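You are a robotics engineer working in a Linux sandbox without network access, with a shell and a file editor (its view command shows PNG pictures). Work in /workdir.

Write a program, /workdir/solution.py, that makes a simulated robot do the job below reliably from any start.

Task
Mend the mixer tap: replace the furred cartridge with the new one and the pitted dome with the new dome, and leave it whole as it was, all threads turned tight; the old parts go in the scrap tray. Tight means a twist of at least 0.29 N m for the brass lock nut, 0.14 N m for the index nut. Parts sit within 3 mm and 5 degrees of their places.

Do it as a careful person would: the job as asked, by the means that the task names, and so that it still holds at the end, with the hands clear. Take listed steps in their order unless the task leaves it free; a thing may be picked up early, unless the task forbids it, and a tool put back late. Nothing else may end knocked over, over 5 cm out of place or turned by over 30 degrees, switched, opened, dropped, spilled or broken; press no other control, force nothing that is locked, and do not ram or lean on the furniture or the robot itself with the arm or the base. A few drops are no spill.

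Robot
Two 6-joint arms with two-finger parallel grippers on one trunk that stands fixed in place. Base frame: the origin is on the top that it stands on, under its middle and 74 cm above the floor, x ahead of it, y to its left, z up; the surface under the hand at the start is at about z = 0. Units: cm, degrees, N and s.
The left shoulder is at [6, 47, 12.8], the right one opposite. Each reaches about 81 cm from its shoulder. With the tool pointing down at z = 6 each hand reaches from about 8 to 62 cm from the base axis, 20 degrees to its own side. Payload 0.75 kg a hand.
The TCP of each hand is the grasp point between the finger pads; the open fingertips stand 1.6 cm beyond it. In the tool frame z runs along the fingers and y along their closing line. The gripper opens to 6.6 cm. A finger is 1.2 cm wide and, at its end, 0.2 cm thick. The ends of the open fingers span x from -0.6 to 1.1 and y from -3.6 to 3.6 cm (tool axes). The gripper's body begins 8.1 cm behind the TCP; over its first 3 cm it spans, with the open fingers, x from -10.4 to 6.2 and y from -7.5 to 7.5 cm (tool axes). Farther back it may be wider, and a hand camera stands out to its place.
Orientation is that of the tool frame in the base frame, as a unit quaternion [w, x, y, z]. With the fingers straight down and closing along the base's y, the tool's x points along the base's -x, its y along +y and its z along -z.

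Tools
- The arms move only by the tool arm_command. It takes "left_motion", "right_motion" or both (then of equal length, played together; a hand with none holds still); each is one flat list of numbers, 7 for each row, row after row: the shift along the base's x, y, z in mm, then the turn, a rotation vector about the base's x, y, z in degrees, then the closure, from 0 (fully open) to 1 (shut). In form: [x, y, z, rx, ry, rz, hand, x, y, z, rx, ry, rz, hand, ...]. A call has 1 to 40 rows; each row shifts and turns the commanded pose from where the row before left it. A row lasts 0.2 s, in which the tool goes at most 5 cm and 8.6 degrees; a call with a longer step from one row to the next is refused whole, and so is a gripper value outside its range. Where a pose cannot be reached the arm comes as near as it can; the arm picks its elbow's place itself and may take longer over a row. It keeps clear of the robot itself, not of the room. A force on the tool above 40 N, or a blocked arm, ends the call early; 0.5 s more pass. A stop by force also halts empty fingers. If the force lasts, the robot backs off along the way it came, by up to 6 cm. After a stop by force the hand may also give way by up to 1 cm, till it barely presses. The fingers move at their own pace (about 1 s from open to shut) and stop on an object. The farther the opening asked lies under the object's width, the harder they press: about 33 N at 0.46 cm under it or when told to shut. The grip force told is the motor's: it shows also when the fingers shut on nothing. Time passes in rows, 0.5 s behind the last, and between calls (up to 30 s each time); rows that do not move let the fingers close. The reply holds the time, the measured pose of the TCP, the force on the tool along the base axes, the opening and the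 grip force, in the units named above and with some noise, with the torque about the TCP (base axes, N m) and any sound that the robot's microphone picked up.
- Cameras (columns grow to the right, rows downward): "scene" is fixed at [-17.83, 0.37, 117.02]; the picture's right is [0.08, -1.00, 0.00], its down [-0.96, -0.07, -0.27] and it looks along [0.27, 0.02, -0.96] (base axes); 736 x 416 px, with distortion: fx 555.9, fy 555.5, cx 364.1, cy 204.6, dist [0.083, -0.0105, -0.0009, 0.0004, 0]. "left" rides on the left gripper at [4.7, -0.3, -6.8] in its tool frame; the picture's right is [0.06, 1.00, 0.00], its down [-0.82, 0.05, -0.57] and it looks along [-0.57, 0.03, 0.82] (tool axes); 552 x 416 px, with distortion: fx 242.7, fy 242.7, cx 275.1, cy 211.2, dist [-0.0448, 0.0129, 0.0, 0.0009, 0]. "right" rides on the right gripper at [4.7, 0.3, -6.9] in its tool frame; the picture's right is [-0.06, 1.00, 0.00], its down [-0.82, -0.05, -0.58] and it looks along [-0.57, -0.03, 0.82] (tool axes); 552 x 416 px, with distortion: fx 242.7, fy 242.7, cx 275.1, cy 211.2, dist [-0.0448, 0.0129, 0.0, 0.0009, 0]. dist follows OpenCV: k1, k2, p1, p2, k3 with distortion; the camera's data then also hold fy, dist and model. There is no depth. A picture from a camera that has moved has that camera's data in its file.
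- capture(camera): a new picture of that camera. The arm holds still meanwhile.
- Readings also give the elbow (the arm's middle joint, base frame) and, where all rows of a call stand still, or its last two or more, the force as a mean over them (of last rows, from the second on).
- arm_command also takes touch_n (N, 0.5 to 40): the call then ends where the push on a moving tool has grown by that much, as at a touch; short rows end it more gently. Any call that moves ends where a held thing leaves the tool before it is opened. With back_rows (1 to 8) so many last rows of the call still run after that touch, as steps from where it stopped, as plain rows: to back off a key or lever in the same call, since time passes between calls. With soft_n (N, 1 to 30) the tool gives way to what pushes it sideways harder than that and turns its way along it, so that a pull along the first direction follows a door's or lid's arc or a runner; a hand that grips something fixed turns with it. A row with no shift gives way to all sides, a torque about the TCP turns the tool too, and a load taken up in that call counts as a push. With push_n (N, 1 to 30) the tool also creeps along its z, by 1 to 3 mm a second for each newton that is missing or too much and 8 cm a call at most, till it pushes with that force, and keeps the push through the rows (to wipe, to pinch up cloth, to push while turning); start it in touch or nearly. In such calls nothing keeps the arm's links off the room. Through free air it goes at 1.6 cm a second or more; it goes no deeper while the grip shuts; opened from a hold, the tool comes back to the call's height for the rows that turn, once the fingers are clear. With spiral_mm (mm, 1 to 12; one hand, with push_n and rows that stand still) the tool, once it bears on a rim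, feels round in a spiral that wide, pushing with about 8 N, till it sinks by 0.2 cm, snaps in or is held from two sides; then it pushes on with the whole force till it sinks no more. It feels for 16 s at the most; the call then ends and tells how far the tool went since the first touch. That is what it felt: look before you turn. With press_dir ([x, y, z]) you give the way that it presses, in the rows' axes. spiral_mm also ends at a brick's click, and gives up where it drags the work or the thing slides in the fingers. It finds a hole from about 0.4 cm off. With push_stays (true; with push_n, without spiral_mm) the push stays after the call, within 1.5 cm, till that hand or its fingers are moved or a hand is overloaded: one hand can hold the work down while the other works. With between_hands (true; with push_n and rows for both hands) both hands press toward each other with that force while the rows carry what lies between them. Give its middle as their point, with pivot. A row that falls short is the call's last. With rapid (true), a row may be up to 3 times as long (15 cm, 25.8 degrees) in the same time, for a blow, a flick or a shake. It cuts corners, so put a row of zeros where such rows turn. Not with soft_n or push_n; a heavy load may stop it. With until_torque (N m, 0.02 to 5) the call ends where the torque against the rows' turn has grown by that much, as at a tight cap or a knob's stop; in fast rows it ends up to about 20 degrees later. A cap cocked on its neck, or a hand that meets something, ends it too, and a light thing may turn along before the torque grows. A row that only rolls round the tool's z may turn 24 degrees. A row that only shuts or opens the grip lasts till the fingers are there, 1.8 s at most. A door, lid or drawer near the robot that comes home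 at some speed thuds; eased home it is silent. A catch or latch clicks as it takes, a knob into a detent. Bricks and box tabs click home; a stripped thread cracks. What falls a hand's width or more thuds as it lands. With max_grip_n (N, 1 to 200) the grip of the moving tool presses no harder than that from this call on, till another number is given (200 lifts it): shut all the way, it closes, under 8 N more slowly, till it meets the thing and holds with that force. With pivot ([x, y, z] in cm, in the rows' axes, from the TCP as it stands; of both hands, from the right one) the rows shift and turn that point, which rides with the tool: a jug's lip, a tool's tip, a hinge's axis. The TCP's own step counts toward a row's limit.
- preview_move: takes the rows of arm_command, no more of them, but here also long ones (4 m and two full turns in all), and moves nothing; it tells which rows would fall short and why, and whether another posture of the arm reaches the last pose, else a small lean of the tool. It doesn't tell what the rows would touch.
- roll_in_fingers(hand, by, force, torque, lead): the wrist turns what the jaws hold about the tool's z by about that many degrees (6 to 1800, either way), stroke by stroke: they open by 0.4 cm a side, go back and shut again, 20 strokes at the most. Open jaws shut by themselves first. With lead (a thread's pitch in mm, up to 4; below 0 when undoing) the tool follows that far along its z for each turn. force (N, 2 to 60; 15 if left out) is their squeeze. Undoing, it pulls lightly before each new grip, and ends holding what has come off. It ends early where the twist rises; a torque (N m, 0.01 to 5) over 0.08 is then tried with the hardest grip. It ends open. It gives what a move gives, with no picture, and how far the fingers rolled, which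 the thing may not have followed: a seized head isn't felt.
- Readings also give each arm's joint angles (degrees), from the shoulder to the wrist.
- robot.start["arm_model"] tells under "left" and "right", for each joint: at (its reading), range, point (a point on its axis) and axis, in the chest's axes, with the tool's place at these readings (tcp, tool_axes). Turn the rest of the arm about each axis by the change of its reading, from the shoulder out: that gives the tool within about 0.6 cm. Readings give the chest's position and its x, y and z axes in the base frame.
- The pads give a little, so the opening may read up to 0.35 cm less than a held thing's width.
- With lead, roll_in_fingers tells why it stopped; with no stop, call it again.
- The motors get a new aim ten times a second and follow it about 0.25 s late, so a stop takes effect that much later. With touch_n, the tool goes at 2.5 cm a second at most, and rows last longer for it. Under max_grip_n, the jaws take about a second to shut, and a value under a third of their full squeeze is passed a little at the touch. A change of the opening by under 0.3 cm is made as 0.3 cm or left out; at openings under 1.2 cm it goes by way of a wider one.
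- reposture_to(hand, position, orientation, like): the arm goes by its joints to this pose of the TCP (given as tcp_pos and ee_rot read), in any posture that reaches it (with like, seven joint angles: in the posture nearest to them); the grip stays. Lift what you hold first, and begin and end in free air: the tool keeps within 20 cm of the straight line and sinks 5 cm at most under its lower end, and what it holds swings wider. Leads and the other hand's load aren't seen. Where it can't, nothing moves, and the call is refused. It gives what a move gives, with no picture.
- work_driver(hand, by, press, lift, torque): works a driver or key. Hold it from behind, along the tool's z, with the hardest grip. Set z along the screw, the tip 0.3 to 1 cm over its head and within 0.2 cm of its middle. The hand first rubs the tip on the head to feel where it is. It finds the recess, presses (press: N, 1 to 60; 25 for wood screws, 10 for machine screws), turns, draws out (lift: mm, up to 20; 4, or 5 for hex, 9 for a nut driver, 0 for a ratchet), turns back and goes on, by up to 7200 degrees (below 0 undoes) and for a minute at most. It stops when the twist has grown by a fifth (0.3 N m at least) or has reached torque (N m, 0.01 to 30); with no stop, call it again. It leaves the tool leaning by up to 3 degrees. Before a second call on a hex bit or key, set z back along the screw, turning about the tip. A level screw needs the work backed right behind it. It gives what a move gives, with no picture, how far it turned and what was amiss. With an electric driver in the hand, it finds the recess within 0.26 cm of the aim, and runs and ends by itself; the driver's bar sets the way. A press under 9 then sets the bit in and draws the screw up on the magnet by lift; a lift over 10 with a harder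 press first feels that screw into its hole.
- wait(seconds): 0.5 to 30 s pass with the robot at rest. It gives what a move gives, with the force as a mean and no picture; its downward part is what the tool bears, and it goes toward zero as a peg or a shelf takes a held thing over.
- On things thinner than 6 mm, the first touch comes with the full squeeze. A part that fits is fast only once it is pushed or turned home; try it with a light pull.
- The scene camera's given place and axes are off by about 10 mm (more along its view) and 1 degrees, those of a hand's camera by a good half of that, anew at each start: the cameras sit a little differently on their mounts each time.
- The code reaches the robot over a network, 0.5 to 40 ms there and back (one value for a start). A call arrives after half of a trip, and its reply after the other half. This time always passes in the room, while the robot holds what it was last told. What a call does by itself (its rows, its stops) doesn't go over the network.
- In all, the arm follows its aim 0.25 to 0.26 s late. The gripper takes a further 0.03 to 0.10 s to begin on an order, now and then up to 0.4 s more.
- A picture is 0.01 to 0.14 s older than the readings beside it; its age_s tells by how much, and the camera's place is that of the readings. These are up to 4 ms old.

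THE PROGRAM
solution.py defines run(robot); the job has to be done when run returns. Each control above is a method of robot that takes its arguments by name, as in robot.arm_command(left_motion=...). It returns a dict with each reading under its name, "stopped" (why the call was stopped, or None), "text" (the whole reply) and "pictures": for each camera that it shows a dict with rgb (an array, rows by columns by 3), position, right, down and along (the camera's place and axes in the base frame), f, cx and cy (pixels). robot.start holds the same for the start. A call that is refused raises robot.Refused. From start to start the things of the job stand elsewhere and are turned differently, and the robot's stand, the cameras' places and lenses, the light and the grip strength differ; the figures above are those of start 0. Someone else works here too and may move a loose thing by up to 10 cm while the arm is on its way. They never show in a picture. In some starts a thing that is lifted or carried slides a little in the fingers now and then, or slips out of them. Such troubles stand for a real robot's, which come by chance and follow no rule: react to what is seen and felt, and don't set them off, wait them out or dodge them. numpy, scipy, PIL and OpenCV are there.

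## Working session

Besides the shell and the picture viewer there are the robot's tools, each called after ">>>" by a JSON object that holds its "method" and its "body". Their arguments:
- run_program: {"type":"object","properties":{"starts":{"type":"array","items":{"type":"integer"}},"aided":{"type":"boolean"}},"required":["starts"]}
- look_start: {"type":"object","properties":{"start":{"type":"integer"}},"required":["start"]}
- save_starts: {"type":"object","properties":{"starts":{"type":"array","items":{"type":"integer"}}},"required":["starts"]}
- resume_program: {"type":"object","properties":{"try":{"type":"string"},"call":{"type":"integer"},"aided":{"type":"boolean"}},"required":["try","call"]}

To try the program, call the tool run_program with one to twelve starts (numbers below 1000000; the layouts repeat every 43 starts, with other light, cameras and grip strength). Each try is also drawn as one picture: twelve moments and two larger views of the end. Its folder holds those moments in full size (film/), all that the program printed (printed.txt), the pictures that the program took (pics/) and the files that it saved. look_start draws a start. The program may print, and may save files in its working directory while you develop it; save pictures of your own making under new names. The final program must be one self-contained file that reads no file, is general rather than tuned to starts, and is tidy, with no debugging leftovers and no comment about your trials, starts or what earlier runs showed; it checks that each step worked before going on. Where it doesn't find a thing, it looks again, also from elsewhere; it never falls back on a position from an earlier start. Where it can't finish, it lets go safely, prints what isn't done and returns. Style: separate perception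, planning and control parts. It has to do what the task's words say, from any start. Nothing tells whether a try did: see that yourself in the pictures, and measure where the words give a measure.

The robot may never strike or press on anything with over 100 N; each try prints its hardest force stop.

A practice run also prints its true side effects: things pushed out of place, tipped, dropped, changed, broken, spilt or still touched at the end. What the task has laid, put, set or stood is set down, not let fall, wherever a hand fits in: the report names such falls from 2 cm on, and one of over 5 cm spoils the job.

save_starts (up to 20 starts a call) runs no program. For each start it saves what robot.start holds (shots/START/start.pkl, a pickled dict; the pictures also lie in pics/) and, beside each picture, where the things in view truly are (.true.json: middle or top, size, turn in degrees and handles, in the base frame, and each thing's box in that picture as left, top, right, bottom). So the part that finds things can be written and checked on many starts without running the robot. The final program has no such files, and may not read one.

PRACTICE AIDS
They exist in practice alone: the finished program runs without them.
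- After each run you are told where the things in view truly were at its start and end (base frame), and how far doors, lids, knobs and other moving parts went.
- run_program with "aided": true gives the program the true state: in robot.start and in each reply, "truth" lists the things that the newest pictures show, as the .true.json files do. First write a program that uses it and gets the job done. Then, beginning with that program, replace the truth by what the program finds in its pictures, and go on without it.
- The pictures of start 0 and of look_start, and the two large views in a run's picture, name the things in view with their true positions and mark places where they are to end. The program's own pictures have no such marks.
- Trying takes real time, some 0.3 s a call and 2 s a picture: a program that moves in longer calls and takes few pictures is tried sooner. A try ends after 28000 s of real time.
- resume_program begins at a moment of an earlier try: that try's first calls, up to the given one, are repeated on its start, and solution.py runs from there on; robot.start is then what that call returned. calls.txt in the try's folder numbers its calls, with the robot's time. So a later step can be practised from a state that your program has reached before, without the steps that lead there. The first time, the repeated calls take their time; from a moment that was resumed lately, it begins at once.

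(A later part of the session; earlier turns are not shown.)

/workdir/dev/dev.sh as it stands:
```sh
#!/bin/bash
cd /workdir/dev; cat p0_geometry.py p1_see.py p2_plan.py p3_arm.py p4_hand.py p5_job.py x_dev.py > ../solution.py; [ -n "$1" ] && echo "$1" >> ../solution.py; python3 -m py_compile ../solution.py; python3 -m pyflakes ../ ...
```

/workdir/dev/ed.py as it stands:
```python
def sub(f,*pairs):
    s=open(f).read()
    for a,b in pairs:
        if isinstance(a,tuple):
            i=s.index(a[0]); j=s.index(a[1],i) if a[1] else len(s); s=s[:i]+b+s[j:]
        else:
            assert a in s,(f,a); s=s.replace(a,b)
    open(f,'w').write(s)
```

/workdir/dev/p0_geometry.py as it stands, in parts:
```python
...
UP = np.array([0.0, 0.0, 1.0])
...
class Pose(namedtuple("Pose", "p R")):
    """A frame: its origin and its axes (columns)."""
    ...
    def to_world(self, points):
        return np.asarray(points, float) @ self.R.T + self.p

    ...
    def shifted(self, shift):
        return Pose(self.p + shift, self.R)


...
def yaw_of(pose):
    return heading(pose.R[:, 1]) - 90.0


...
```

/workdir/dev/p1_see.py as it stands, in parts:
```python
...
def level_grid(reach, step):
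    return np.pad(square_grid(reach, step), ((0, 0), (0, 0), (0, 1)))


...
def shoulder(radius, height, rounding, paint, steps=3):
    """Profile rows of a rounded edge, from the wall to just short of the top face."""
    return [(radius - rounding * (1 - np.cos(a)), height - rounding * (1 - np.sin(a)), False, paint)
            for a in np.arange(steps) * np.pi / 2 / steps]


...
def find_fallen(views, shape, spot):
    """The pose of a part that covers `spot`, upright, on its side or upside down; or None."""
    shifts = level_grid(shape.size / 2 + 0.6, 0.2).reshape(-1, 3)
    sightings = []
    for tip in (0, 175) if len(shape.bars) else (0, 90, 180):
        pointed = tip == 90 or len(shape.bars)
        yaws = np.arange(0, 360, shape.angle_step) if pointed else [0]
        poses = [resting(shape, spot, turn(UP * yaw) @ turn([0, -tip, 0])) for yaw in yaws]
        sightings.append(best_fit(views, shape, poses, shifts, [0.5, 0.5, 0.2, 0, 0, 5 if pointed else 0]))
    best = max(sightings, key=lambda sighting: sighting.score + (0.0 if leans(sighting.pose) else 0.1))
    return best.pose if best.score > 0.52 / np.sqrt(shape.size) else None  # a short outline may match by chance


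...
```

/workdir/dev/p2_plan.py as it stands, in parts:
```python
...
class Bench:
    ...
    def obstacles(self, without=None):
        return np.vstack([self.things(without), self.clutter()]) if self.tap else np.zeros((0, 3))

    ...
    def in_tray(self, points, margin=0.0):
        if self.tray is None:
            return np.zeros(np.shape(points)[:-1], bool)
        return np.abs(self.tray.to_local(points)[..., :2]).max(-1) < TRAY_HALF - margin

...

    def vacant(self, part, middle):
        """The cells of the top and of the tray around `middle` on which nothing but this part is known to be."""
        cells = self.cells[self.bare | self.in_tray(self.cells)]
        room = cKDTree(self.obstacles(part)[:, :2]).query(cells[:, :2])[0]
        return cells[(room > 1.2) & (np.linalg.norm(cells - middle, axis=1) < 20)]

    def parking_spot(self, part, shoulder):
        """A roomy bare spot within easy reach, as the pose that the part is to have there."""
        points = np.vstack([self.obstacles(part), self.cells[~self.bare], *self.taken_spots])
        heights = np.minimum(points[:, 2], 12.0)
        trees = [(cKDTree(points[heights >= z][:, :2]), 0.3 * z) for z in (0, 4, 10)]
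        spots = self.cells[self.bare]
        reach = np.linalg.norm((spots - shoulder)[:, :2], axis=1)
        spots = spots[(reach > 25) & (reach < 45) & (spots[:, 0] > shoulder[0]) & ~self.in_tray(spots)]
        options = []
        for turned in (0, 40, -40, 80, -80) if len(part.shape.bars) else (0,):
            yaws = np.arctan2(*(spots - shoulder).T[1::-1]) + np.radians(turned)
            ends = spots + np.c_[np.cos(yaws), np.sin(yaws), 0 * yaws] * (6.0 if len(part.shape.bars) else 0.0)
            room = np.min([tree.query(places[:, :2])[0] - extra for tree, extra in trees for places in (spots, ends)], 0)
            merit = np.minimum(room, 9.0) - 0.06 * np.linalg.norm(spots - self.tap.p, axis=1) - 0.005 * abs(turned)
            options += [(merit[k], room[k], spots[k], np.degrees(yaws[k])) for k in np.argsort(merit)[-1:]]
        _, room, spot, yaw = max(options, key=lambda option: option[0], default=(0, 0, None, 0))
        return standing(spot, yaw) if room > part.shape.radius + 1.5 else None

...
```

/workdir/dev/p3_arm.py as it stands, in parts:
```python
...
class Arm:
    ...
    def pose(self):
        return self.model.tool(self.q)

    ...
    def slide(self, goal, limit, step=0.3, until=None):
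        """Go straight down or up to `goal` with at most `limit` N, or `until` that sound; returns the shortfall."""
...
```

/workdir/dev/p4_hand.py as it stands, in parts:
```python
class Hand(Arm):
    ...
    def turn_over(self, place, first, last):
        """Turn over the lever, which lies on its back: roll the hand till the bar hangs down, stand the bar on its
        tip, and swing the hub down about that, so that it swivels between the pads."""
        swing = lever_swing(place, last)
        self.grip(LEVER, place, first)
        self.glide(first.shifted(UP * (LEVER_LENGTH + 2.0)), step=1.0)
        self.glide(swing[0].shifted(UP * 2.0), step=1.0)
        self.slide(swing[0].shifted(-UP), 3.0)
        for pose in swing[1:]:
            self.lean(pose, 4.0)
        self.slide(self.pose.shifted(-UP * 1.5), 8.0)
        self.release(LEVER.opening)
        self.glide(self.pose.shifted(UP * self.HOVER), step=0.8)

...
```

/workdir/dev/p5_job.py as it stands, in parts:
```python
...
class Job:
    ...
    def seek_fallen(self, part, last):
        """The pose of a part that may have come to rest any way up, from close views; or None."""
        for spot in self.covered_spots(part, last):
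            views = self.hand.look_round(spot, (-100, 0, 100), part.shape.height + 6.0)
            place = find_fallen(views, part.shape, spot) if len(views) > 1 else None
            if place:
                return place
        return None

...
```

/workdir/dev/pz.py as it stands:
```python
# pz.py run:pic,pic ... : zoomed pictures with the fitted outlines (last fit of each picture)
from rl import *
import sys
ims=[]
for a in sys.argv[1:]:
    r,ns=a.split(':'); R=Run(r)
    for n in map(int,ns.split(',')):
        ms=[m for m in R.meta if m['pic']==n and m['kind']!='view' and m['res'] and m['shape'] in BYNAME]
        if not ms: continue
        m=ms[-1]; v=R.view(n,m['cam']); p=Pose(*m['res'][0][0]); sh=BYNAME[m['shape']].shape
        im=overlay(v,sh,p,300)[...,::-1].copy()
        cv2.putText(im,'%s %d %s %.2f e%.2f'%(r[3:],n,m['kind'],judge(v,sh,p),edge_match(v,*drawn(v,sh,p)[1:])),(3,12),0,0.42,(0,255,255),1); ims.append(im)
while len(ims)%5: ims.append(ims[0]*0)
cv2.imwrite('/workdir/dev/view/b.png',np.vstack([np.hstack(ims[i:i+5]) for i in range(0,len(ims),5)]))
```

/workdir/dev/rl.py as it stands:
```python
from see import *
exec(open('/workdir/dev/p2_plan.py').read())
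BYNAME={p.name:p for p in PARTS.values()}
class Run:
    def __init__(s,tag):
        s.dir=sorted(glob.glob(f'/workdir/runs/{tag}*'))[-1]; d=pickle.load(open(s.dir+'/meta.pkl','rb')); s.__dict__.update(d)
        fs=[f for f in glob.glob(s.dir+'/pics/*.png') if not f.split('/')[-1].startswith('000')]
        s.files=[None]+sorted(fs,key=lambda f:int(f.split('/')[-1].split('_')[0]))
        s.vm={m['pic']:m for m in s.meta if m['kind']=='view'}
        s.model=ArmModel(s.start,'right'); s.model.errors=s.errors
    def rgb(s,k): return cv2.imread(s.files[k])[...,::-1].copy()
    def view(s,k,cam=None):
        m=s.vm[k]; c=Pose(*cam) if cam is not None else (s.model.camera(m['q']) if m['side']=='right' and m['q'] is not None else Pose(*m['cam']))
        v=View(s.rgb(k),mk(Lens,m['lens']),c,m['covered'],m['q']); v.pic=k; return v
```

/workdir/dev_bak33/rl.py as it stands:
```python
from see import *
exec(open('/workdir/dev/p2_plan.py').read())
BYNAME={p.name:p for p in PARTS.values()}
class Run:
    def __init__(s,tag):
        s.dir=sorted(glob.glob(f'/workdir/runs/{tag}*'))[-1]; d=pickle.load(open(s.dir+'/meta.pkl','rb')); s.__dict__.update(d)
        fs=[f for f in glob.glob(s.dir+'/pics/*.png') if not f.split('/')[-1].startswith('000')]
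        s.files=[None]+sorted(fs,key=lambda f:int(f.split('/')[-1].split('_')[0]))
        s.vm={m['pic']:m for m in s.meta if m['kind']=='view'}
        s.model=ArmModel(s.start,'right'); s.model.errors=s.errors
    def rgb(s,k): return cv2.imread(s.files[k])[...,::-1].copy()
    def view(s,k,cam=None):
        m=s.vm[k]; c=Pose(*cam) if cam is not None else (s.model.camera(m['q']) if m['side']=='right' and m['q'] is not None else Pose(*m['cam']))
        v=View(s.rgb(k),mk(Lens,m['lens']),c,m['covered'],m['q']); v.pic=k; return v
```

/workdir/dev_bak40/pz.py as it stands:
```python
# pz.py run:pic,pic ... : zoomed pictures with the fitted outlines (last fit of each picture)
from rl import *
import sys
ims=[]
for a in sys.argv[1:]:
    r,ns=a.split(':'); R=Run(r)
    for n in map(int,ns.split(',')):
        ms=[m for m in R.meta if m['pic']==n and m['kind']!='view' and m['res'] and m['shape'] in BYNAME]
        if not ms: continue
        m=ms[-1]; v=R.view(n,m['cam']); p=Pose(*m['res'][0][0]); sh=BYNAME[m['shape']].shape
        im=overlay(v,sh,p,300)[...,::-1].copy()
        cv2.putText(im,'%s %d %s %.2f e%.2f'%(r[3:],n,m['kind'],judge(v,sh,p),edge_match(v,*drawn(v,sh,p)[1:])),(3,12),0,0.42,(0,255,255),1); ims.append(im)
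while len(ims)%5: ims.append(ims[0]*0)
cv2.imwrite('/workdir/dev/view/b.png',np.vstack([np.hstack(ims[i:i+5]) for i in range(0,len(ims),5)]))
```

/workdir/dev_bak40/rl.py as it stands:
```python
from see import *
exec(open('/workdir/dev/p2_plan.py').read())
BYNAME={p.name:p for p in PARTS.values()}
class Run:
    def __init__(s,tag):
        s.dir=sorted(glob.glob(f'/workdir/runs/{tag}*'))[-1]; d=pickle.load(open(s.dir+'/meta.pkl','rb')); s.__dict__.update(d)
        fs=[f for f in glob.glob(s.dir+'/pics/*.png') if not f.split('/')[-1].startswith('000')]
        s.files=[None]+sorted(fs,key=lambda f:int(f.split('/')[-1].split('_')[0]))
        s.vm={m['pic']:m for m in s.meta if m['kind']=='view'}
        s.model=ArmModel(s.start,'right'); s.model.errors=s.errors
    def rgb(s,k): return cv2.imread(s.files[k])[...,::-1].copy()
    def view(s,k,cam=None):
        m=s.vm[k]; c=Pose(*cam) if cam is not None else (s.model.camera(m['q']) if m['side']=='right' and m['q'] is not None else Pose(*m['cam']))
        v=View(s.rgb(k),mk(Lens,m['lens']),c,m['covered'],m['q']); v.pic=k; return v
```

View /workdir/dev/view/b.png

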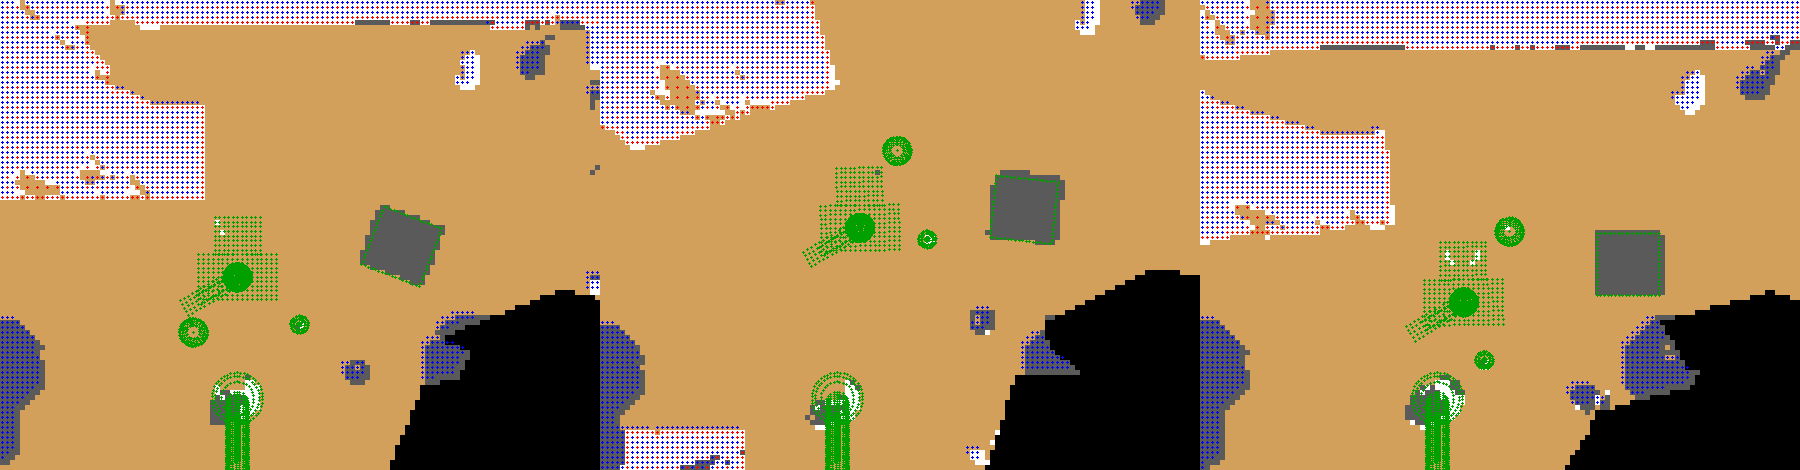

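```bash
cd /workdir/dev && cat > e44.py <<'EOF'
from ed import sub
sub('p2_plan.py',
 ('''        spots = spots[(reach > 25) & (reach < 45) & (spots[:, 0] > shoulder[0]) & ~self.in_tray(spots)]
''','''        inboard = (spots[:, 0] > shoulder[0]) & (np.abs(spots[:, 1]) < abs(shoulder[1]) + 10)
        spots = spots[(reach > 25) & (reach < 45) & inboard & ~self.in_tray(spots)]
'''),
 ('(0, 40, -40, 80, -80) if len(part.shape.bars)','(40, -40, 80, -80) if len(part.shape.bars)'),
 ('''    def vacant(self, part, middle):''','''    def room_for(self, part, points):
        """How far these points lie, seen from above, from anything but this part."""
        return cKDTree(self.obstacles(part)[:, :2]).query(points[..., :2])[0]

    def vacant(self, part, middle):'''),
 ('''        room = cKDTree(self.obstacles(part)[:, :2]).query(cells[:, :2])[0]
        return cells[(room > 1.2) & ''','''        return cells[(self.room_for(part, cells) > 1.2) & '''))
sub('p1_see.py',
 ('''    shifts = level_grid(shape.size / 2 + 0.6, 0.2).reshape(-1, 3)
    sightings''','''    shifts = level_grid(shape.size / 2 + (2.6 if len(shape.bars) else 0.6), 0.2).reshape(-1, 3)
    sightings'''))
sub('p4_hand.py',('self.slide(self.pose.shifted(-UP * 1.5), 8.0)','self.slide(self.pose.shifted(-UP), 3.0)'))
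sub('p5_job.py',
 ('''            place = find_fallen(views, part.shape, spot) if len(views) > 1 else None
            if place:
''','''            place = find_fallen(views, part.shape, spot) if len(views) > 1 else None
            if place and self.bench.room_for(part, place.to_world(UP * part.shape.height / 2)) > 0.9:
'''))
EOF
python3 e44.py && ./dev.sh 'FALL={"lever":(112,7),"index nut":(65,3),"lock nut":(65,3),"pitted dome":(65,3),"furred cartridge":(50,2),"new cartridge":(50,2),"new dome":(65,3)}'
```

```text
(no output)
```

>>> {"method": "run_program", "body": {"starts": [0,2,3,7,9,10,14,21], "aided": true}}

```text
start 0: the program ran to its end; ended at 1536 s after 957 calls; force stops 0; side effects: none; picture: runs/042_start0/film.png
truly, at the start (base frame, cm): new cartridge middle [7.4, -9.0, 5.0], turned -125.0 degrees; new dome middle [33.2, -14.1, 2.2], turned -94.0 degrees; tap lever middle [17.3, -2.0, 19.0], turned -150.0 degrees; index nut middle [19.0, -5.0, 20.5], turned -150.0 degrees; pitted dome middle [19.0, -5.0, 15.1], turned -150.0 degrees; mixer scrap top [26.5, -38.0, 0.4], turned -91.0 degrees; tap leaflet middle [41.9, 30.2, 13.3], turned -86.0 degrees; scrap tray middle [26.5, -38.0, 1.3], turned -91.0 degrees; large float middle [0.0, -29.0, 1.3], turned -79.0 degrees
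truly, at the end (base frame, cm): new cartridge middle [7.4, -9.0, 5.0], turned -125.0 degrees; new dome middle [33.2, -14.1, 2.2], turned -94.0 degrees; tap lever middle [16.9, -2.3, 19.1], turned -142.0 degrees; index nut middle [15.4, -16.2, 1.2], turned 149.0 degrees; pitted dome middle [19.0, -5.0, 15.1], turned -150.0 degrees; mixer scrap top [26.5, -38.0, 0.4], turned -91.0 degrees; tap leaflet middle [41.9, 30.2, 13.3], turned -86.0 degrees; scrap tray middle [26.5, -38.0, 1.3], turned -91.0 degrees; easing oil cap middle [61.0, -63.0, 15.2], turned -103.0 degrees; tap grease lid middle [59.0, -50.0, 4.2], turned -86.0 degrees
Test drop; trying again.
The index nut is not to be seen; trying again.
The index nut is not to be seen; trying again.
The index nut is not to be seen; trying again.
Stopped: the index nut is not to be seen. Not done: taking off the index nut, taking off the lever, scrapping the pitted dome, taking off the lock nut, scrapping the furred cartridge, fitting the new cartridge, tightening the lock nut, fitting the new dome, fitting the lever, tightening the index nut, checking the scrap tray.

start 2: the program ran to its end; ended at 1760 s after 1061 calls; force stops 0; side effects: none; picture: runs/042_start2/film.png
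truly, at the start (base frame, cm): new cartridge middle [11.9, 0.1, 5.0], turned -48.0 degrees; new dome middle [20.5, -13.2, 2.2], turned -108.0 degrees; tap lever middle [22.3, 3.0, 19.0], turned -150.0 degrees; index nut middle [24.0, 0.0, 20.5], turned -150.0 degrees; pitted dome middle [24.0, 0.0, 15.1], turned -150.0 degrees; mixer scrap top [32.3, -31.6, 0.4], turned -84.0 degrees; tap leaflet middle [42.8, 39.8, 13.3], turned -92.0 degrees; scrap tray middle [32.3, -31.6, 1.3], turned -84.0 degrees; large float middle [5.0, -24.0, 1.3], turned -79.0 degrees
truly, at the end (base frame, cm): new cartridge middle [11.9, 0.1, 5.0], turned -48.0 degrees; new dome middle [20.5, -13.2, 2.2], turned -108.0 degrees; tap lever middle [41.9, -35.1, 2.9], turned -3.0 degrees; index nut middle [8.9, -11.8, 0.8], turned 68.0 degrees; furred cartridge middle [24.0, 0.0, 15.6], turned -150.0 degrees; pitted dome middle [24.0, 0.0, 15.1], turned -150.0 degrees; mixer scrap top [32.1, -31.5, 0.4], turned -84.0 degrees; tap leaflet middle [42.8, 39.8, 13.3], turned -92.0 degrees; scrap tray middle [32.1, -31.5, 1.3], turned -84.0 degrees; easing oil cap middle [66.0, -58.0, 15.2], turned -103.0 degrees
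Test drop; trying again.
The part left the fingers; trying again.
Test drop; trying again.
The lever is not to be seen; trying again.
The lever is not to be seen; trying again.
The lever is not to be seen; trying again.
Stopped: the lever is not to be seen. Not done: taking off the lever, scrapping the pitted dome, taking off the lock nut, scrapping the furred cartridge, fitting the new cartridge, tightening the lock nut, fitting the new dome, fitting the lever, tightening the index nut, checking the scrap tray.

start 3: the program ran to its end; ended at 2981 s after 2222 calls; force stops 0; side effects: none; picture: runs/042_start3/film.png
truly, at the start (base frame, cm): new cartridge middle [9.5, -6.8, 5.0], turned 159.0 degrees; new dome middle [29.1, -22.3, 2.2], turned -59.0 degrees; tap lever middle [17.3, -2.0, 19.0], turned -150.0 degrees; index nut middle [19.0, -5.0, 20.5], turned -150.0 degrees; pitted dome middle [19.0, -5.0, 15.1], turned -150.0 degrees; mixer scrap top [26.9, -38.0, 0.4], turned -81.0 degrees; scrap tray middle [26.9, -38.0, 1.3], turned -81.0 degrees; tap leaflet middle [45.7, 16.8, 13.3], turned -91.0 degrees; large float middle [0.0, -29.0, 1.3], turned -79.0 degrees
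truly, at the end (base frame, cm): new dome middle [19.1, -5.0, 15.1], turned -63.0 degrees; tap lever middle [17.4, -2.0, 19.0], turned -151.0 degrees; index nut middle [19.0, -5.0, 20.5], turned -136.0 degrees; furred cartridge middle [23.2, -35.5, 5.4], turned 85.0 degrees; pitted dome middle [29.4, -39.8, 2.6], turned 166.0 degrees; mixer scrap top [26.9, -38.0, 0.4], turned -81.0 degrees; scrap tray middle [26.9, -38.0, 1.3], turned -81.0 degrees; easing oil cap middle [61.0, -63.0, 15.2], turned -103.0 degrees; tap grease lid middle [59.0, -50.0, 4.2], turned -86.0 degrees; tap leaflet middle [45.7, 16.8, 13.3], turned -91.0 degrees; tap grease tub middle [59.0, -50.0, 2.4], turned -86.0 degrees
Test drop; trying again.
Test drop; trying again.
The part left the fingers; trying again.
The lever doesn't stand where it was put; trying again.
Test drop; trying again.
Test drop; trying again.
Test drop; trying again.
Test drop; trying again.
The lock nut is tightened to about 0.55 N m.
Test drop; trying again.
The index nut is tightened to about 0.21 N m.
The tap is mended.

start 7: the program ran to its end; ended at 725 s after 504 calls; force stops 0; side effects: none; picture: runs/042_start7/film.png
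truly, at the start (base frame, cm): new cartridge middle [36.4, -11.4, 5.0], turned -41.0 degrees; new dome middle [15.1, -7.0, 2.2], turned 72.0 degrees; tap lever middle [22.3, 3.0, 19.0], turned -150.0 degrees; index nut middle [24.0, 0.0, 20.5], turned -150.0 degrees; pitted dome middle [24.0, 0.0, 15.1], turned -150.0 degrees; mixer scrap top [22.5, -31.9, 0.4], turned -125.0 degrees; scrap tray middle [22.5, -31.9, 1.3], turned -125.0 degrees; large float middle [5.0, -24.0, 1.3], turned -79.0 degrees
truly, at the end (base frame, cm): new cartridge middle [36.4, -11.4, 5.0], turned -41.0 degrees; new dome middle [15.1, -7.0, 2.2], turned 72.0 degrees; tap lever middle [12.8, 6.4, 1.2], turned 179.0 degrees; index nut middle [38.3, -23.6, 0.8], turned 2.0 degrees; furred cartridge middle [24.0, 0.0, 15.6], turned -150.0 degrees; pitted dome middle [24.0, 0.0, 15.1], turned -150.0 degrees; mixer scrap top [22.5, -31.9, 0.4], turned -125.0 degrees; scrap tray middle [22.5, -31.9, 1.3], turned -125.0 degrees; easing oil cap middle [66.0, -58.0, 15.2], turned -103.0 degrees
Test drop; trying again.
The part left the fingers; trying again.
The lever has fallen over and can't be stood up; trying again.
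The lever has fallen over and can't be stood up; trying again.
The lever has fallen over and can't be stood up; trying again.
Stopped: the lever has fallen over and can't be stood up. Not done: taking off the lever, scrapping the pitted dome, taking off the lock nut, scrapping the furred cartridge, fitting the new cartridge, tightening the lock nut, fitting the new dome, fitting the lever, tightening the index nut, checking the scrap tray.

start 9: the program ran to its end; ended at 2825 s after 2132 calls; force stops 0; side effects: none; picture: runs/042_start9/film.png
truly, at the start (base frame, cm): new cartridge middle [31.4, -18.4, 5.0], turned 126.0 degrees; new dome middle [49.3, -12.5, 2.2], turned -105.0 degrees; tap lever middle [32.3, -2.0, 19.0], turned -150.0 degrees; index nut middle [34.0, -5.0, 20.5], turned -150.0 degrees; pitted dome middle [34.0, -5.0, 15.1], turned -150.0 degrees; mixer scrap top [37.2, -37.9, 0.4], turned -97.0 degrees; scrap tray middle [37.2, -37.9, 1.3], turned -97.0 degrees; large float middle [15.0, -29.0, 1.3], turned -79.0 degrees
truly, at the end (base frame, cm): new dome middle [34.1, -5.0, 15.1], turned -117.0 degrees; tap lever middle [32.3, -2.0, 19.0], turned -150.0 degrees; index nut middle [34.0, -5.0, 20.5], turned -68.0 degrees; furred cartridge middle [34.4, -34.3, 5.4], turned 63.0 degrees; pitted dome middle [38.9, -40.4, 2.6], turned 89.0 degrees; mixer scrap top [37.2, -37.9, 0.4], turned -97.0 degrees; scrap tray middle [37.2, -37.9, 1.3], turned -97.0 degrees; large float middle [15.0, -29.0, 1.3], turned -79.0 degrees
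Test drop; trying again.
Test drop; trying again.
Test drop; trying again.
Test drop; trying again.
Test drop; trying again.
Test drop; trying again.
The lock nut is tightened to about 0.57 N m.
Test drop; trying again.
The index nut is tightened to about 0.23 N m.
The tap is mended.

start 10: the program ran to its end; ended at 3171 s after 2371 calls; force stops 0; side effects: none; picture: runs/042_start10/film.png
truly, at the start (base frame, cm): new cartridge middle [8.9, 1.1, 5.0], turned -3.0 degrees; new dome middle [41.7, 0.2, 2.2], turned -53.0 degrees; tap lever middle [22.3, 3.0, 19.0], turned -150.0 degrees; index nut middle [24.0, 0.0, 20.5], turned -150.0 degrees; pitted dome middle [24.0, 0.0, 15.1], turned -150.0 degrees; mixer scrap top [32.0, -29.2, 0.4], turned -96.0 degrees; tap leaflet middle [51.2, 36.6, 13.3], turned -93.0 degrees; scrap tray middle [32.0, -29.2, 1.3], turned -96.0 degrees; large float middle [5.0, -24.0, 1.3], turned -79.0 degrees
truly, at the end (base frame, cm): new dome middle [24.0, 0.0, 15.1], turned 96.0 degrees; tap lever middle [22.3, 3.0, 19.0], turned -150.0 degrees; index nut middle [24.0, 0.0, 20.5], turned 119.0 degrees; furred cartridge middle [29.3, -25.7, 5.4], turned -168.0 degrees; pitted dome middle [34.0, -31.6, 2.6], turned 140.0 degrees; mixer scrap top [32.0, -29.2, 0.4], turned -96.0 degrees; tap leaflet middle [51.2, 36.6, 13.3], turned -93.0 degrees; scrap tray middle [32.0, -29.2, 1.3], turned -96.0 degrees; easing oil cap middle [66.0, -58.0, 15.2], turned -103.0 degrees
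Test drop; trying again.
The part left the fingers; trying again.
Test drop; trying again.
Test drop; trying again.
Test drop; trying again.
Test drop; trying again.
Test drop; trying again.
The lock nut is tightened to about 0.52 N m.
Test drop; trying again.
The index nut is tightened to about 0.23 N m.
The tap is mended.

start 14: the program ran to its end; ended at 454 s after 316 calls; force stops 0; side effects: none; picture: runs/042_start14/film.png
truly, at the start (base frame, cm): new cartridge middle [14.6, -12.4, 5.0], turned -102.0 degrees; new dome middle [12.6, 8.3, 2.2], turned -101.0 degrees; tap lever middle [22.3, 3.0, 19.0], turned -150.0 degrees; index nut middle [24.0, 0.0, 20.5], turned -150.0 degrees; pitted dome middle [24.0, 0.0, 15.1], turned -150.0 degrees; mixer scrap top [30.5, -32.7, 0.4], turned -111.0 degrees; scrap tray middle [30.5, -32.7, 1.3], turned -111.0 degrees; tap leaflet middle [48.5, 27.0, 13.3], turned -89.0 degrees; large float middle [5.0, -24.0, 1.3], turned -79.0 degrees
truly, at the end (base frame, cm): new cartridge middle [14.6, -12.4, 5.0], turned -102.0 degrees; new dome middle [12.6, 8.3, 2.2], turned -101.0 degrees; tap lever middle [22.3, 3.0, 19.0], turned -150.0 degrees; index nut middle [29.6, -10.0, 1.2], turned -33.0 degrees; pitted dome middle [24.0, 0.0, 15.1], turned -150.0 degrees; mixer scrap top [30.5, -32.7, 0.4], turned -111.0 degrees; tap leaflet middle [48.5, 27.0, 13.3], turned -89.0 degrees; scrap tray middle [30.5, -32.7, 1.3], turned -111.0 degrees; easing oil cap middle [66.0, -58.0, 15.2], turned -103.0 degrees
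Test drop; trying again.
The index nut has fallen over and can't be stood up; trying again.
The index nut has fallen over and can't be stood up; trying again.
The index nut has fallen over and can't be stood up; trying again.
Stopped: the index nut has fallen over and can't be stood up. Not done: taking off the index nut, taking off the lever, scrapping the pitted dome, taking off the lock nut, scrapping the furred cartridge, fitting the new cartridge, tightening the lock nut, fitting the new dome, fitting the lever, tightening the index nut, checking the scrap tray.

start 21: the program ran to its end; ended at 2802 s after 2074 calls; force stops 0; side effects: none; picture: runs/042_start21/film.png
truly, at the start (base frame, cm): new cartridge middle [12.1, -9.5, 5.0], turned 47.0 degrees; new dome middle [40.0, -20.4, 2.2], turned 126.0 degrees; tap lever middle [22.3, -2.0, 19.0], turned -150.0 degrees; index nut middle [24.0, -5.0, 20.5], turned -150.0 degrees; pitted dome middle [24.0, -5.0, 15.1], turned -150.0 degrees; mixer scrap top [25.2, -36.2, 0.4], turned -107.0 degrees; scrap tray middle [25.2, -36.2, 1.3], turned -107.0 degrees; tap leaflet middle [52.3, 24.0, 13.3], turned -84.0 degrees; large float middle [5.0, -29.0, 1.3], turned -79.0 degrees
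truly, at the end (base frame, cm): new dome middle [24.0, -5.0, 15.1], turned -165.0 degrees; tap lever middle [22.3, -2.0, 19.0], turned -150.0 degrees; index nut middle [24.0, -5.0, 20.5], turned 38.0 degrees; furred cartridge middle [23.2, -32.3, 5.4], turned -55.0 degrees; pitted dome middle [26.7, -38.9, 2.6], turned 44.0 degrees; mixer scrap top [25.2, -36.2, 0.4], turned -107.0 degrees; scrap tray middle [25.2, -36.2, 1.3], turned -107.0 degrees; tap leaflet middle [52.3, 24.0, 13.3], turned -84.0 degrees; easing oil cap middle [66.0, -63.0, 15.2], turned -103.0 degrees
Test drop; trying again.
Test drop; trying again.
Test drop; trying again.
The pitted dome doesn't stand where it was put; trying again.
Test drop; trying again.
Test drop; trying again.
Test drop; trying again.
The lock nut is tightened to about 0.53 N m.
Test drop; trying again.
The index nut is tightened to about 0.25 N m.
The tap is mended.
```

```bash
cd /workdir/dev && for s in 2 3 7 10; do echo == $s; grep -B7 -A3 "left the fingers p" ../runs/042_start$s/log.txt | cut -c1-230; done; echo; echo == 0; sed -n '/SPILL/,$p' ../runs/042_start0/log.txt | grep -vE "   find [0-9]|> locate|> seek|plan_pick|> pick|> stand_up|> free_hand" | cut -c1-250 | head -30
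```

```text
== 2
 255    slide [ 35.97 -14.75   1.98]/y45/t0 4.00 -> 0.00 p [ 35.97 -14.77   1.98] F [0.7 1.3 3.1]
 256    close 30.00 -> 2.26
 259   inspect -> True index nut hold [-0.01 -0.01  1.83] pitch -0.5 s0.75 TRUE [ 35.7 -15.    3.9] tilt 0 err [0.15 0.1  0.07]
 259  > park
 259   plan_put [ 36. -15.   0.] None -> [ 36. -15.   0.]/-0
 264   > set_down [ 36. -15.   0.]/-0
 266    TEXT arm_command ['heard: thud', 'stopped in row 11 (right hand): the held thing left the tool; the commanded pose is now the measured one']
 266    !! TROUBLE in set_down the part left the fingers p [ 35.96 -15.14  10.4 ] w 0.0
 266  > free_hand
 271  > pick index nut
 271   > stand_up index nut
== 3
 358    inspect -> True lever hold [ 0.08 -0.05  0.04] pitch 179.8 s0.67 TRUE [ 40.03 -29.18   2.7 ] tilt 175 err [2.31 6.79 3.39]
 358    > park
 358     plan_put [ 42. -20.   0.] -3.11 -> None
 358     plan_put [ 41. -29.   0.] -12.76 -> None
 358     plan_put [  7. -19.   0.] 167.98 -> [  6.99 -19.03   2.4 ]/y-14/t1
 363     > set_down [  6.99 -19.03   2.4 ]/y-14/t1
 365      TEXT arm_command ['stopped in row 14 (right hand): the held thing left the tool; the commanded pose is now the measured one']
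 365      !! TROUBLE in set_down the part left the fingers p [  7.01 -19.12   5.92] w 1.58
 365  > free_hand
 370  > pick lever
 370   > stand_up lever
== 7
 302   > grip_on_tap lever 119.79
 309    see_on_tap lever -> [23.95 -0.03 17.16]/120 s0.66 TRUE [24.02  0.01 17.3 ] tilt 0 err [-0.02 -0.02 -0.14]
 321    slide [23.95 -0.02 19.3 ]/y-240/t0 4.00 -> -0.18 p [24.02  0.05 19.12] F [ 4.5 11.9  2.5]
 324    close 30.00 -> 4.32
 326   TEXT arm_command ['heard: pop']
 330   slide [23.98 -0.03 20.7 ]/y-240/t0 30.00 -> -0.12 p [23.94 -0.05 20.82] F [-1.6 -4.2 -4.3]
 332   TEXT arm_command ['heard: thud', 'stopped in row 1 (right hand): the held thing left the tool; the commanded pose is now the measured one']
 332   !! TROUBLE in inspect the part left the fingers p [23.95 -0.07 23.29] w 0.0
 332  > free_hand
 337  > detach lever
 337   > grip_on_tap lever 119.79
== 10
 281      find_covered [32, 33, 34] [(18.8, -17.3)]
 295      find_fallen [35, 36, 37] [ 18.76 -17.33   0.  ] [ 19.   -18.23   1.14]/side105 s0.41 all ['0.00', '0.41', '0.23'] mid [ 18.8  -17.45   1.14] [([18.9, -17.3, 1.2], 90)] 1s OK
 295    fallen_grasp (50, -40) [ 18.54 -16.45   1.86]/y-255/t40
 295    > grip index nut [ 19.   -18.23   1.14]/side105 [ 18.54 -16.45   1.86]/y-255/t40
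 309     slide [ 18.54 -16.45   1.86]/y-255/t40 4.00 -> -0.01 p [ 18.61 -16.3    1.85] F [1.  0.2 1.9]
 311     close 30.00 -> 2.28
 312    TEXT arm_command ['stopped in row 6 (right hand): the held thing left the tool; the commanded pose is now the measured one']
 312    !! TROUBLE in stand_up the part left the fingers p [ 18.51 -16.41   4.39] w 0.0
 312  > free_hand
 317  > pick index nut
 317   > stand_up index nut

== 0
 168  SPILL index nut [ 17.76 -24.26   4.14]
 182      find_covered [23, 24, 25] [(16.6, -24.2)]
 196      find_fallen [26, 27, 28] [ 16.65 -24.25   0.  ] [ 16.37 -25.45   1.24]/side-177 s0.04 all ['0.00', '0.04', '0.02'] mid [ 15.57 -25.5    1.24] [([15.4, -16.2, 1.2], 90)] 1s NO
 206      find_covered [29, 30, 31] []
 216      find_covered [32, 33, 34] [(15.4, -16.6), (16.4, 6.5), (21.2, 12.3)]
 230      find_fallen [35, 36, 37] [ 15.36 -16.63   0.  ] [ 15.83 -17.41   1.11]/side62 s0.26 all ['0.00', '0.26', '0.19'] mid [ 16.2  -16.7    1.11] [([15.4, -16.2, 1.2], 90)] 1s NO
 240      find_fallen [38, 39] [16.43  6.54  0.  ] [13.85  8.32  1.21]/side-6 s0.11 all ['0.00', '0.11', '0.04'] mid [14.65  8.24  1.21] [([15.4, -16.2, 1.2], 90)] 1s NO
 256      find_covered [41, 42, 43] [(-1.5, -29.1), (15.9, -15.9), (6.4, -6.0)]
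 270      find_fallen [44, 45, 46] [ 6.43 -6.03  0.  ] [ 7.33 -6.23  1.39]/side-176 s0.17 all ['0.00', '0.17', '0.10'] mid [ 6.53 -6.28  1.39] [([15.4, -16.2, 1.2], 90)] 1s NO
 280      find_covered [47, 48] [(10.3, -44.2), (28.9, -46.1)]
 294      find_fallen [49, 50, 51] [ 28.9 -46.1   0. ] [ 29.14 -43.67   1.2 ]/side-91 s0.18 all ['0.00', '0.18', '0.04'] mid [ 29.12 -44.47   1.2 ] [([15.4, -16.2, 1.2], 90)] 1s NO
 376     !! TROUBLE in locate the index nut is not to be seen p [ 26.03 -14.    24.17] w 4.86
 388      find_covered [77, 78, 79] [(10.9, -42.9), (15.6, -16.3)]
 402      find_fallen [80, 81, 82] [ 15.57 -16.28   0.  ] [ 15.08 -17.14   1.  ]/side57 s0.27 all ['0.00', '0.27', '0.19'] mid [ 15.51 -16.47   1.  ] [([15.4, -16.2, 1.2], 90)] 1s NO
 412      find_covered [83, 84, 85] []
 422      find_covered [86, 87, 88] [(15.3, -16.6), (16.3, 5.6), (16.3, 9.4), (21.0, 12.2)]
 431      find_fallen [89, 90] [16.33  5.56  0.  ] [18.26  3.26  1.23]/side110 s0.12 all ['0.00', '0.12', '0.07'] mid [17.98  4.01  1.23] [([15.4, -16.2, 1.2], 90)] 1s NO
 437      TEXT arm_command ['heard: pop']
 453      find_covered [93, 94, 95] [(-1.5, -28.9), (2.6, -28.7), (16.0, -15.8), (6.8, -6.0)]
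 467      find_fallen [96, 97, 98] [ 6.83 -6.04  0.  ] [ 7.43 -4.45  1.19]/side-15 s0.21 all ['0.00', '0.21', '0.11'] mid [ 8.21 -4.65  1.19] [([15.4, -16.2, 1.2], 90)] 1s NO
 475      find_covered [99, 100] [(10.0, -44.3)]
 565     !! TROUBLE in locate the index nut is not to be seen p [ 26.37 -14.12  24.12] w 6.08
 577      find_covered [129, 130, 131] [(11.0, -42.9), (15.6, -16.3)]
 591      find_fallen [132, 133, 134] [ 15.57 -16.28   0.  ] [ 15.04 -17.06   0.92]/side63 s0.33 all ['0.00', '0.33', '0.18'] mid [ 15.4  -16.35   0.92] [([15.4, -16.2, 1.2], 90)] 1s NO
 601      find_covered [135, 136, 137] []
 610      find_covered [138, 139, 140] [(15.3, -16.6), (5.3, -7.4), (16.2, 6.0), (19.9, 11.4)]
 624      find_fallen [141, 142, 143] [ 5.25 -7.35  0.  ] [ 7.51 -6.62  1.33]/side176 s0.25 all ['0.00', '0.25', '0.16'] mid [ 6.71 -6.57  1.33] [([15.4, -16.2, 1.2], 90)] 1s NO
 634      find_fallen [144, 145] [16.2   5.96  0.  ] [18.05  3.7   1.2 ]/side107 s0.11 all ['0.00', '0.11', '0.05'] mid [17.82  4.47  1.2 ] [([15.4, -16.2, 1.2], 90)] 1s NO
 651      find_covered [147, 148, 149] [(-1.5, -29.0), (1.1, -31.6), (2.6, -29.2), (15.9, -15.9), (6.5, -5.9)]
 659      find_covered [150, 151] [(14.8, -52.9), (9.0, -50.0), (9.5, -45.2), (29.4, -46.1)]
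```

```bash
cd /workdir/dev && python3 - <<'EOF'
from rl import *
R=Run('042_start0')
last=None
for k,m in R.vm.items():
    t=[(x['centre'],x['yaw']) for x in m['truth'] or [] if 'lever' in x['name']]
    if t and t!=last: print(k,t,np.round(m['tool'][0],1),round(yaw_of(Pose(*m['tool']))),np.round(m['q'])); last=t
EOF
for s in 2 7 14; do echo == $s; sed -n '/SPILL lever\|left the fingers\|SPILL index/,$p' ../runs/042_start$s/log.txt | grep -E "find_fallen|fallen_grasp|SPILL|TROUBLE|turn_over" | cut -c1-230 | head -24; done
```

```text
2 [([17.3, -2.0, 19.0], -150.0)] [ 31.8 -32.1  35.2] 30 [ 30. -31. 102.  -0.  73.   0.]
92 [([16.9, -2.3, 19.1], -142.0)] [20.9 11.9  7.5] 76 [74. 46. 49.  5. 71. -5.]
== 2
 171  SPILL index nut [ 34.89 -14.15   4.27]
 199      find_fallen [26, 27, 28] [ 35.55 -15.55   0.  ] [ 34.86 -14.97   1.24]/side-42 s0.48 all ['0.00', '0.48', '0.24'] mid [ 35.45 -15.51   1.24] [([35.2, -15.6, 1.2], 90)] 1s OK
 199    fallen_grasp (50, -40) [ 36.22 -16.21   1.86]/y-42/t40
 266    !! TROUBLE in set_down the part left the fingers p [ 35.96 -15.14  10.4 ] w 0.0
 294      find_fallen [40, 41, 42] [ 35.61 -11.79   0.  ] [ 36.45 -11.99   1.17]/side-161 s0.49 all ['0.00', '0.49', '0.29'] mid [ 35.69 -12.25   1.17] [([35.5, -12.4, 1.2], 90)] 1s OK
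 294    fallen_grasp (50, -40) [ 34.93 -12.51   2.08]/y19/t50
 424  SPILL lever [ 49.41 -36.15  11.13]
 453      find_fallen [59, 60, 61] [ 45.53 -35.38   0.  ] [ 45.65 -34.98   2.29]/y-29/t5 s0.12 all ['0.12', '0.12'] mid [ 45.56 -34.93   1.1 ] [([41.9, -35.1, 2.9], 90)] 5s NO
 505      find_fallen [73, 74, 75] [ 37.74 -69.37   0.  ] [ 34.8  -73.29   2.16]/y41/t5 s0.17 all ['0.07', '0.17'] mid [ 34.9  -73.25   0.96] [([41.9, -35.1, 2.9], 90)] 5s NO
 560      find_fallen [86, 87, 88] [  5.89 -23.82   0.  ] [  5.83 -23.74   2.33]/y-90/t5 s0.33 all ['0.03', '0.33'] mid [  5.86 -23.64   1.14] [([41.9, -35.1, 2.9], 90)] 5s OK
 560     !! TROUBLE in locate the lever is not to be seen p [ 10.74 -22.91   8.21] w 6.59
 588      find_fallen [92, 93, 94] [ 45.54 -35.36   0.  ] [ 46.05 -36.05   2.54]/y-267/t5 s0.15 all ['0.11', '0.15'] mid [ 46.09 -35.95   1.34] [([41.9, -35.1, 2.9], 90)] 5s NO
 648      find_fallen [107, 108, 109] [ 38.38 -69.74   0.  ] [ 34.85 -73.19   2.35]/y-205/t5 s0.13 all ['0.08', '0.13'] mid [ 34.95 -73.16   1.15] [([41.9, -35.1, 2.9], 90)] 5s NO
 708      find_fallen [121, 122, 123] [  5.92 -23.82   0.  ] [  5.87 -23.72   2.47]/y-89/t5 s0.35 all ['0.03', '0.35'] mid [  5.94 -23.64   1.27] [([41.9, -35.1, 2.9], 90)] 5s OK
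 708     !! TROUBLE in locate the lever is not to be seen p [ 10.74 -23.05   8.12] w 6.59
 735      find_fallen [127, 128, 129] [ 45.54 -35.36   0.  ] [ 45.66 -36.16   2.67]/y17/t5 s0.14 all ['0.12', '0.14'] mid [ 45.55 -36.16   1.47] [([41.9, -35.1, 2.9], 90)] 6s NO
 789      find_fallen [141, 142, 143] [ 37.62 -69.19   0.  ] [ 38.72 -72.94   2.72]/y-202/t5 s0.13 all ['0.07', '0.13'] mid [ 38.81 -72.99   1.53] [([41.9, -35.1, 2.9], 90)] 6s NO
 804      find_fallen [144, 145, 146] [ 39.89 -71.17   0.  ] [ 44.04 -75.43  -0.11]/171 s0.20 all ['0.20', '0.12'] mid [ 44.04 -75.43   1.09] [([41.9, -35.1, 2.9], 90)] 6s NO
 861     !! TROUBLE in locate the lever is not to be seen p [16.48 -4.77 13.38] w 6.59
 888      find_fallen [164, 165, 166] [ 45.58 -35.4    0.  ] [ 46.07 -35.99   2.5 ]/y-42/t5 s0.10 all ['0.09', '0.10'] mid [ 45.98 -35.94   1.31] [([41.9, -35.1, 2.9], 90)] 5s NO
 943      find_fallen [178, 179, 180] [ 39.82 -70.29   0.  ] [ 43.7  -74.88  -0.07]/169 s0.10 all ['0.10', '0.10'] mid [ 43.7  -74.88   1.13] [([41.9, -35.1, 2.9], 90)] 6s NO
 958      find_fallen [181, 182, 183] [ 43.54 -72.21   0.  ] [ 46.85 -74.79  -0.07]/-177 s0.13 all ['0.13', '0.12'] mid [ 46.85 -74.79   1.13] [([41.9, -35.1, 2.9], 90)] 5s NO
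1054     !! TROUBLE in locate the lever is not to be seen p [15.64 -4.24 13.97] w 6.59
== 7
 193  SPILL index nut [ 39.73 -24.31   4.16]
 221      find_fallen [26, 27, 28] [ 39.16 -21.62   0.  ] [ 39.97 -21.77   1.19]/side171 s0.51 all ['0.00', '0.51', '0.34'] mid [ 39.18 -21.65   1.19] [([39.4, -21.4, 1.2], 90)] 1s OK
 221    fallen_grasp (50, -40) [ 38.38 -21.53   2.08]/y-9/t50
 332   !! TROUBLE in inspect the part left the fingers p [23.95 -0.07 23.29] w 0.0
 374      find_fallen [46, 47, 48] [13.06  7.78  0.  ] [12.96 10.05  2.38]/y90/t5 s0.60 all ['0.33', '0.60'] mid [13.    9.95  1.19] [([12.8, 6.4, 1.2], 175)] 6s OK
 374    fallen_grasp (0, -1, 20, -20) None
 374    !! TROUBLE in stand_up the lever has fallen over and can't be stood up p [11.87  7.86  8.32] w 6.02
 414      find_fallen [56, 57, 58] [12.91  9.82  0.  ] [12.96 10.05  2.42]/y88/t5 s0.55 all ['0.27', '0.55'] mid [12.98  9.95  1.22] [([12.8, 6.4, 1.2], 175)] 5s OK
 414    fallen_grasp (0, -1, 20, -20) None
 414    !! TROUBLE in stand_up the lever has fallen over and can't be stood up p [12.11  9.77  8.3 ] w 6.59
 454      find_fallen [66, 67, 68] [12.85  7.13  0.  ] [12.98 10.05  2.4 ]/y90/t5 s0.58 all ['0.31', '0.58'] mid [13.    9.95  1.2 ] [([12.8, 6.4, 1.2], 175)] 5s OK
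 454    fallen_grasp (0, -1, 20, -20) None
 454    !! TROUBLE in stand_up the lever has fallen over and can't be stood up p [11.52  7.07  7.85] w 6.59
 495      find_fallen [76, 77, 78] [12.92  9.83  0.  ] [12.95 10.03  2.39]/y89/t5 s0.49 all ['0.25', '0.49'] mid [13.    9.93  1.2 ] [([12.8, 6.4, 1.2], 175)] 5s OK
 495    fallen_grasp (0, -1, 20, -20) None
 495    !! TROUBLE in stand_up the lever has fallen over and can't be stood up p [12.27  9.85  8.29] w 6.59
== 14
 201  SPILL index nut [ 36.31 -13.13   4.17]
 230      find_fallen [26, 27, 28] [ 29.55 -10.13   0.  ] [29.73 -9.33  1.13]/side-124 s0.51 all ['0.00', '0.51', '0.23'] mid [29.28 -9.99  1.13] [([29.6, -10.0, 1.2], 90)] 1s OK
 230    fallen_grasp (50, -40) None
 230    fallen_grasp (0, -1, 20, -20) None
 230    !! TROUBLE in stand_up the index nut has fallen over and can't be stood up p [ 30.71 -10.45   7.69] w 4.87
 256      find_fallen [32, 33, 34] [ 29.68 -10.01   0.  ] [29.73 -9.36  1.1 ]/side-125 s0.50 all ['0.00', '0.50', '0.19'] mid [ 29.28 -10.02   1.1 ] [([29.6, -10.0, 1.2], 90)] 1s OK
 256    fallen_grasp (50, -40) None
 256    fallen_grasp (0, -1, 20, -20) None
 256    !! TROUBLE in stand_up the index nut has fallen over and can't be stood up p [ 30.74 -10.35   7.17] w 6.06
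 282      find_fallen [38, 39, 40] [ 29.6 -10.1   0. ] [29.74 -9.33  1.13]/side-124 s0.56 all ['0.00', '0.56', '0.23'] mid [29.29 -9.99  1.13] [([29.6, -10.0, 1.2], 90)] 1s OK
 282    fallen_grasp (50, -40) None
 282    fallen_grasp (0, -1, 20, -20) None
 282    !! TROUBLE in stand_up the index nut has fallen over and can't be stood up p [ 30.44 -10.56   7.22] w 6.55
 308      find_fallen [44, 45, 46] [ 29.6  -10.08   0.  ] [29.72 -9.29  1.09]/side-120 s0.56 all ['0.00', '0.56', '0.19'] mid [29.32 -9.98  1.09] [([29.6, -10.0, 1.2], 90)] 1s OK
 308    fallen_grasp (50, -40) None
 308    fallen_grasp (0, -1, 20, -20) None
 308    !! TROUBLE in stand_up the index nut has fallen over and can't be stood up p [ 30.48 -10.15   7.54] w 6.55
```

```bash
cd /workdir/dev && awk '$1>=428 && $1<=441' ../runs/042_start0/steps.txt | cut -c1-150; python3 pz.py 042_start0:35,36,37,80,81,82,132,133,134 042_start14:26
```

```text
428 r look_at/go/glide/travel [22.15  5.28 23.52] j6 -114 F [-5.1 -8.1 -3.7] tw -0.14 w 6.08 lag [-0.43  2.62 -7.54  0.82  3.1   1.35]
429 r look_at/go/glide/travel [22.28  5.27 11.99] j6 -111 F [-5.  -9.6 -1.6] tw 0.04 w 6.08 lag [ 0.14  0.35 -3.05  0.36  1.21  0.83]
430 r look_at/look/picture/rest [22.3   5.27 12.01] j6 -111 F [ -4.4 -10.1  -1.9] tw 0.08 w 6.08 lag [ 0.15  0.24 -2.77  0.36  1.08  0.83]
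432 r look_at/go/glide/travel [22.41  5.58 22.36] j6 -118 F [-0.1  1.1 -3. ] tw -0.06 w 6.08 lag [-0.41 -2.07 -0.84  0.37 -0.13 -0.5 ]
433 r look_at/go/glide/travel [16.46 10.67 24.24] j6 -4 F [-0.8 -8.9 -4. ] tw 0.07 w 6.08 lag [ 0.21 -0.23 -1.77 -0.3   0.47  0.53]
434 r look_at/go/glide/travel [16.51 10.27  7.72] j6 -5 F [-1.1 -8.   0. ] tw -0.07 w 6.08 lag [ 0.19 -0.49 -1.14 -0.07  0.27 -0.49]
435 r look_at/look/picture/rest [16.52 10.27  7.72] j6 -5 F [-2.  -8.3 -0.4] tw -0.03 w 6.08 lag [ 0.2  -0.49 -1.14 -0.07  0.28 -0.49]
437 r look_at/go/glide/travel [16.52 10.35 22.81] j6 -5 F [ 0.4 -0.1 -4.1] tw -0.05 w 6.08 lag [ 0.19 -1.71 -2.42 -0.07  0.97 -0.19]
438 r look_at/go/glide/travel [20.98 11.64 24.37] j6 -4 F [ -2.6 -12.8  -6.1] tw 0.03 w 6.08 lag [-0.23  0.26 -2.87  0.11  0.69  0.31]
439 r look_at/go/glide/travel [20.87 11.87  7.46] j6 -5 F [0.1 1.9 3.5] tw -0.08 w 6.08 lag [ 0.1  -0.53 -0.21 -0.04  0.12 -0.37]
440 r look_at/look/picture/rest [20.87 11.87  7.46] j6 -5 F [2.4 1.6 1.7] tw -0.02 w 6.08 lag [ 0.1  -0.51 -0.25 -0.04  0.17 -0.37]
```

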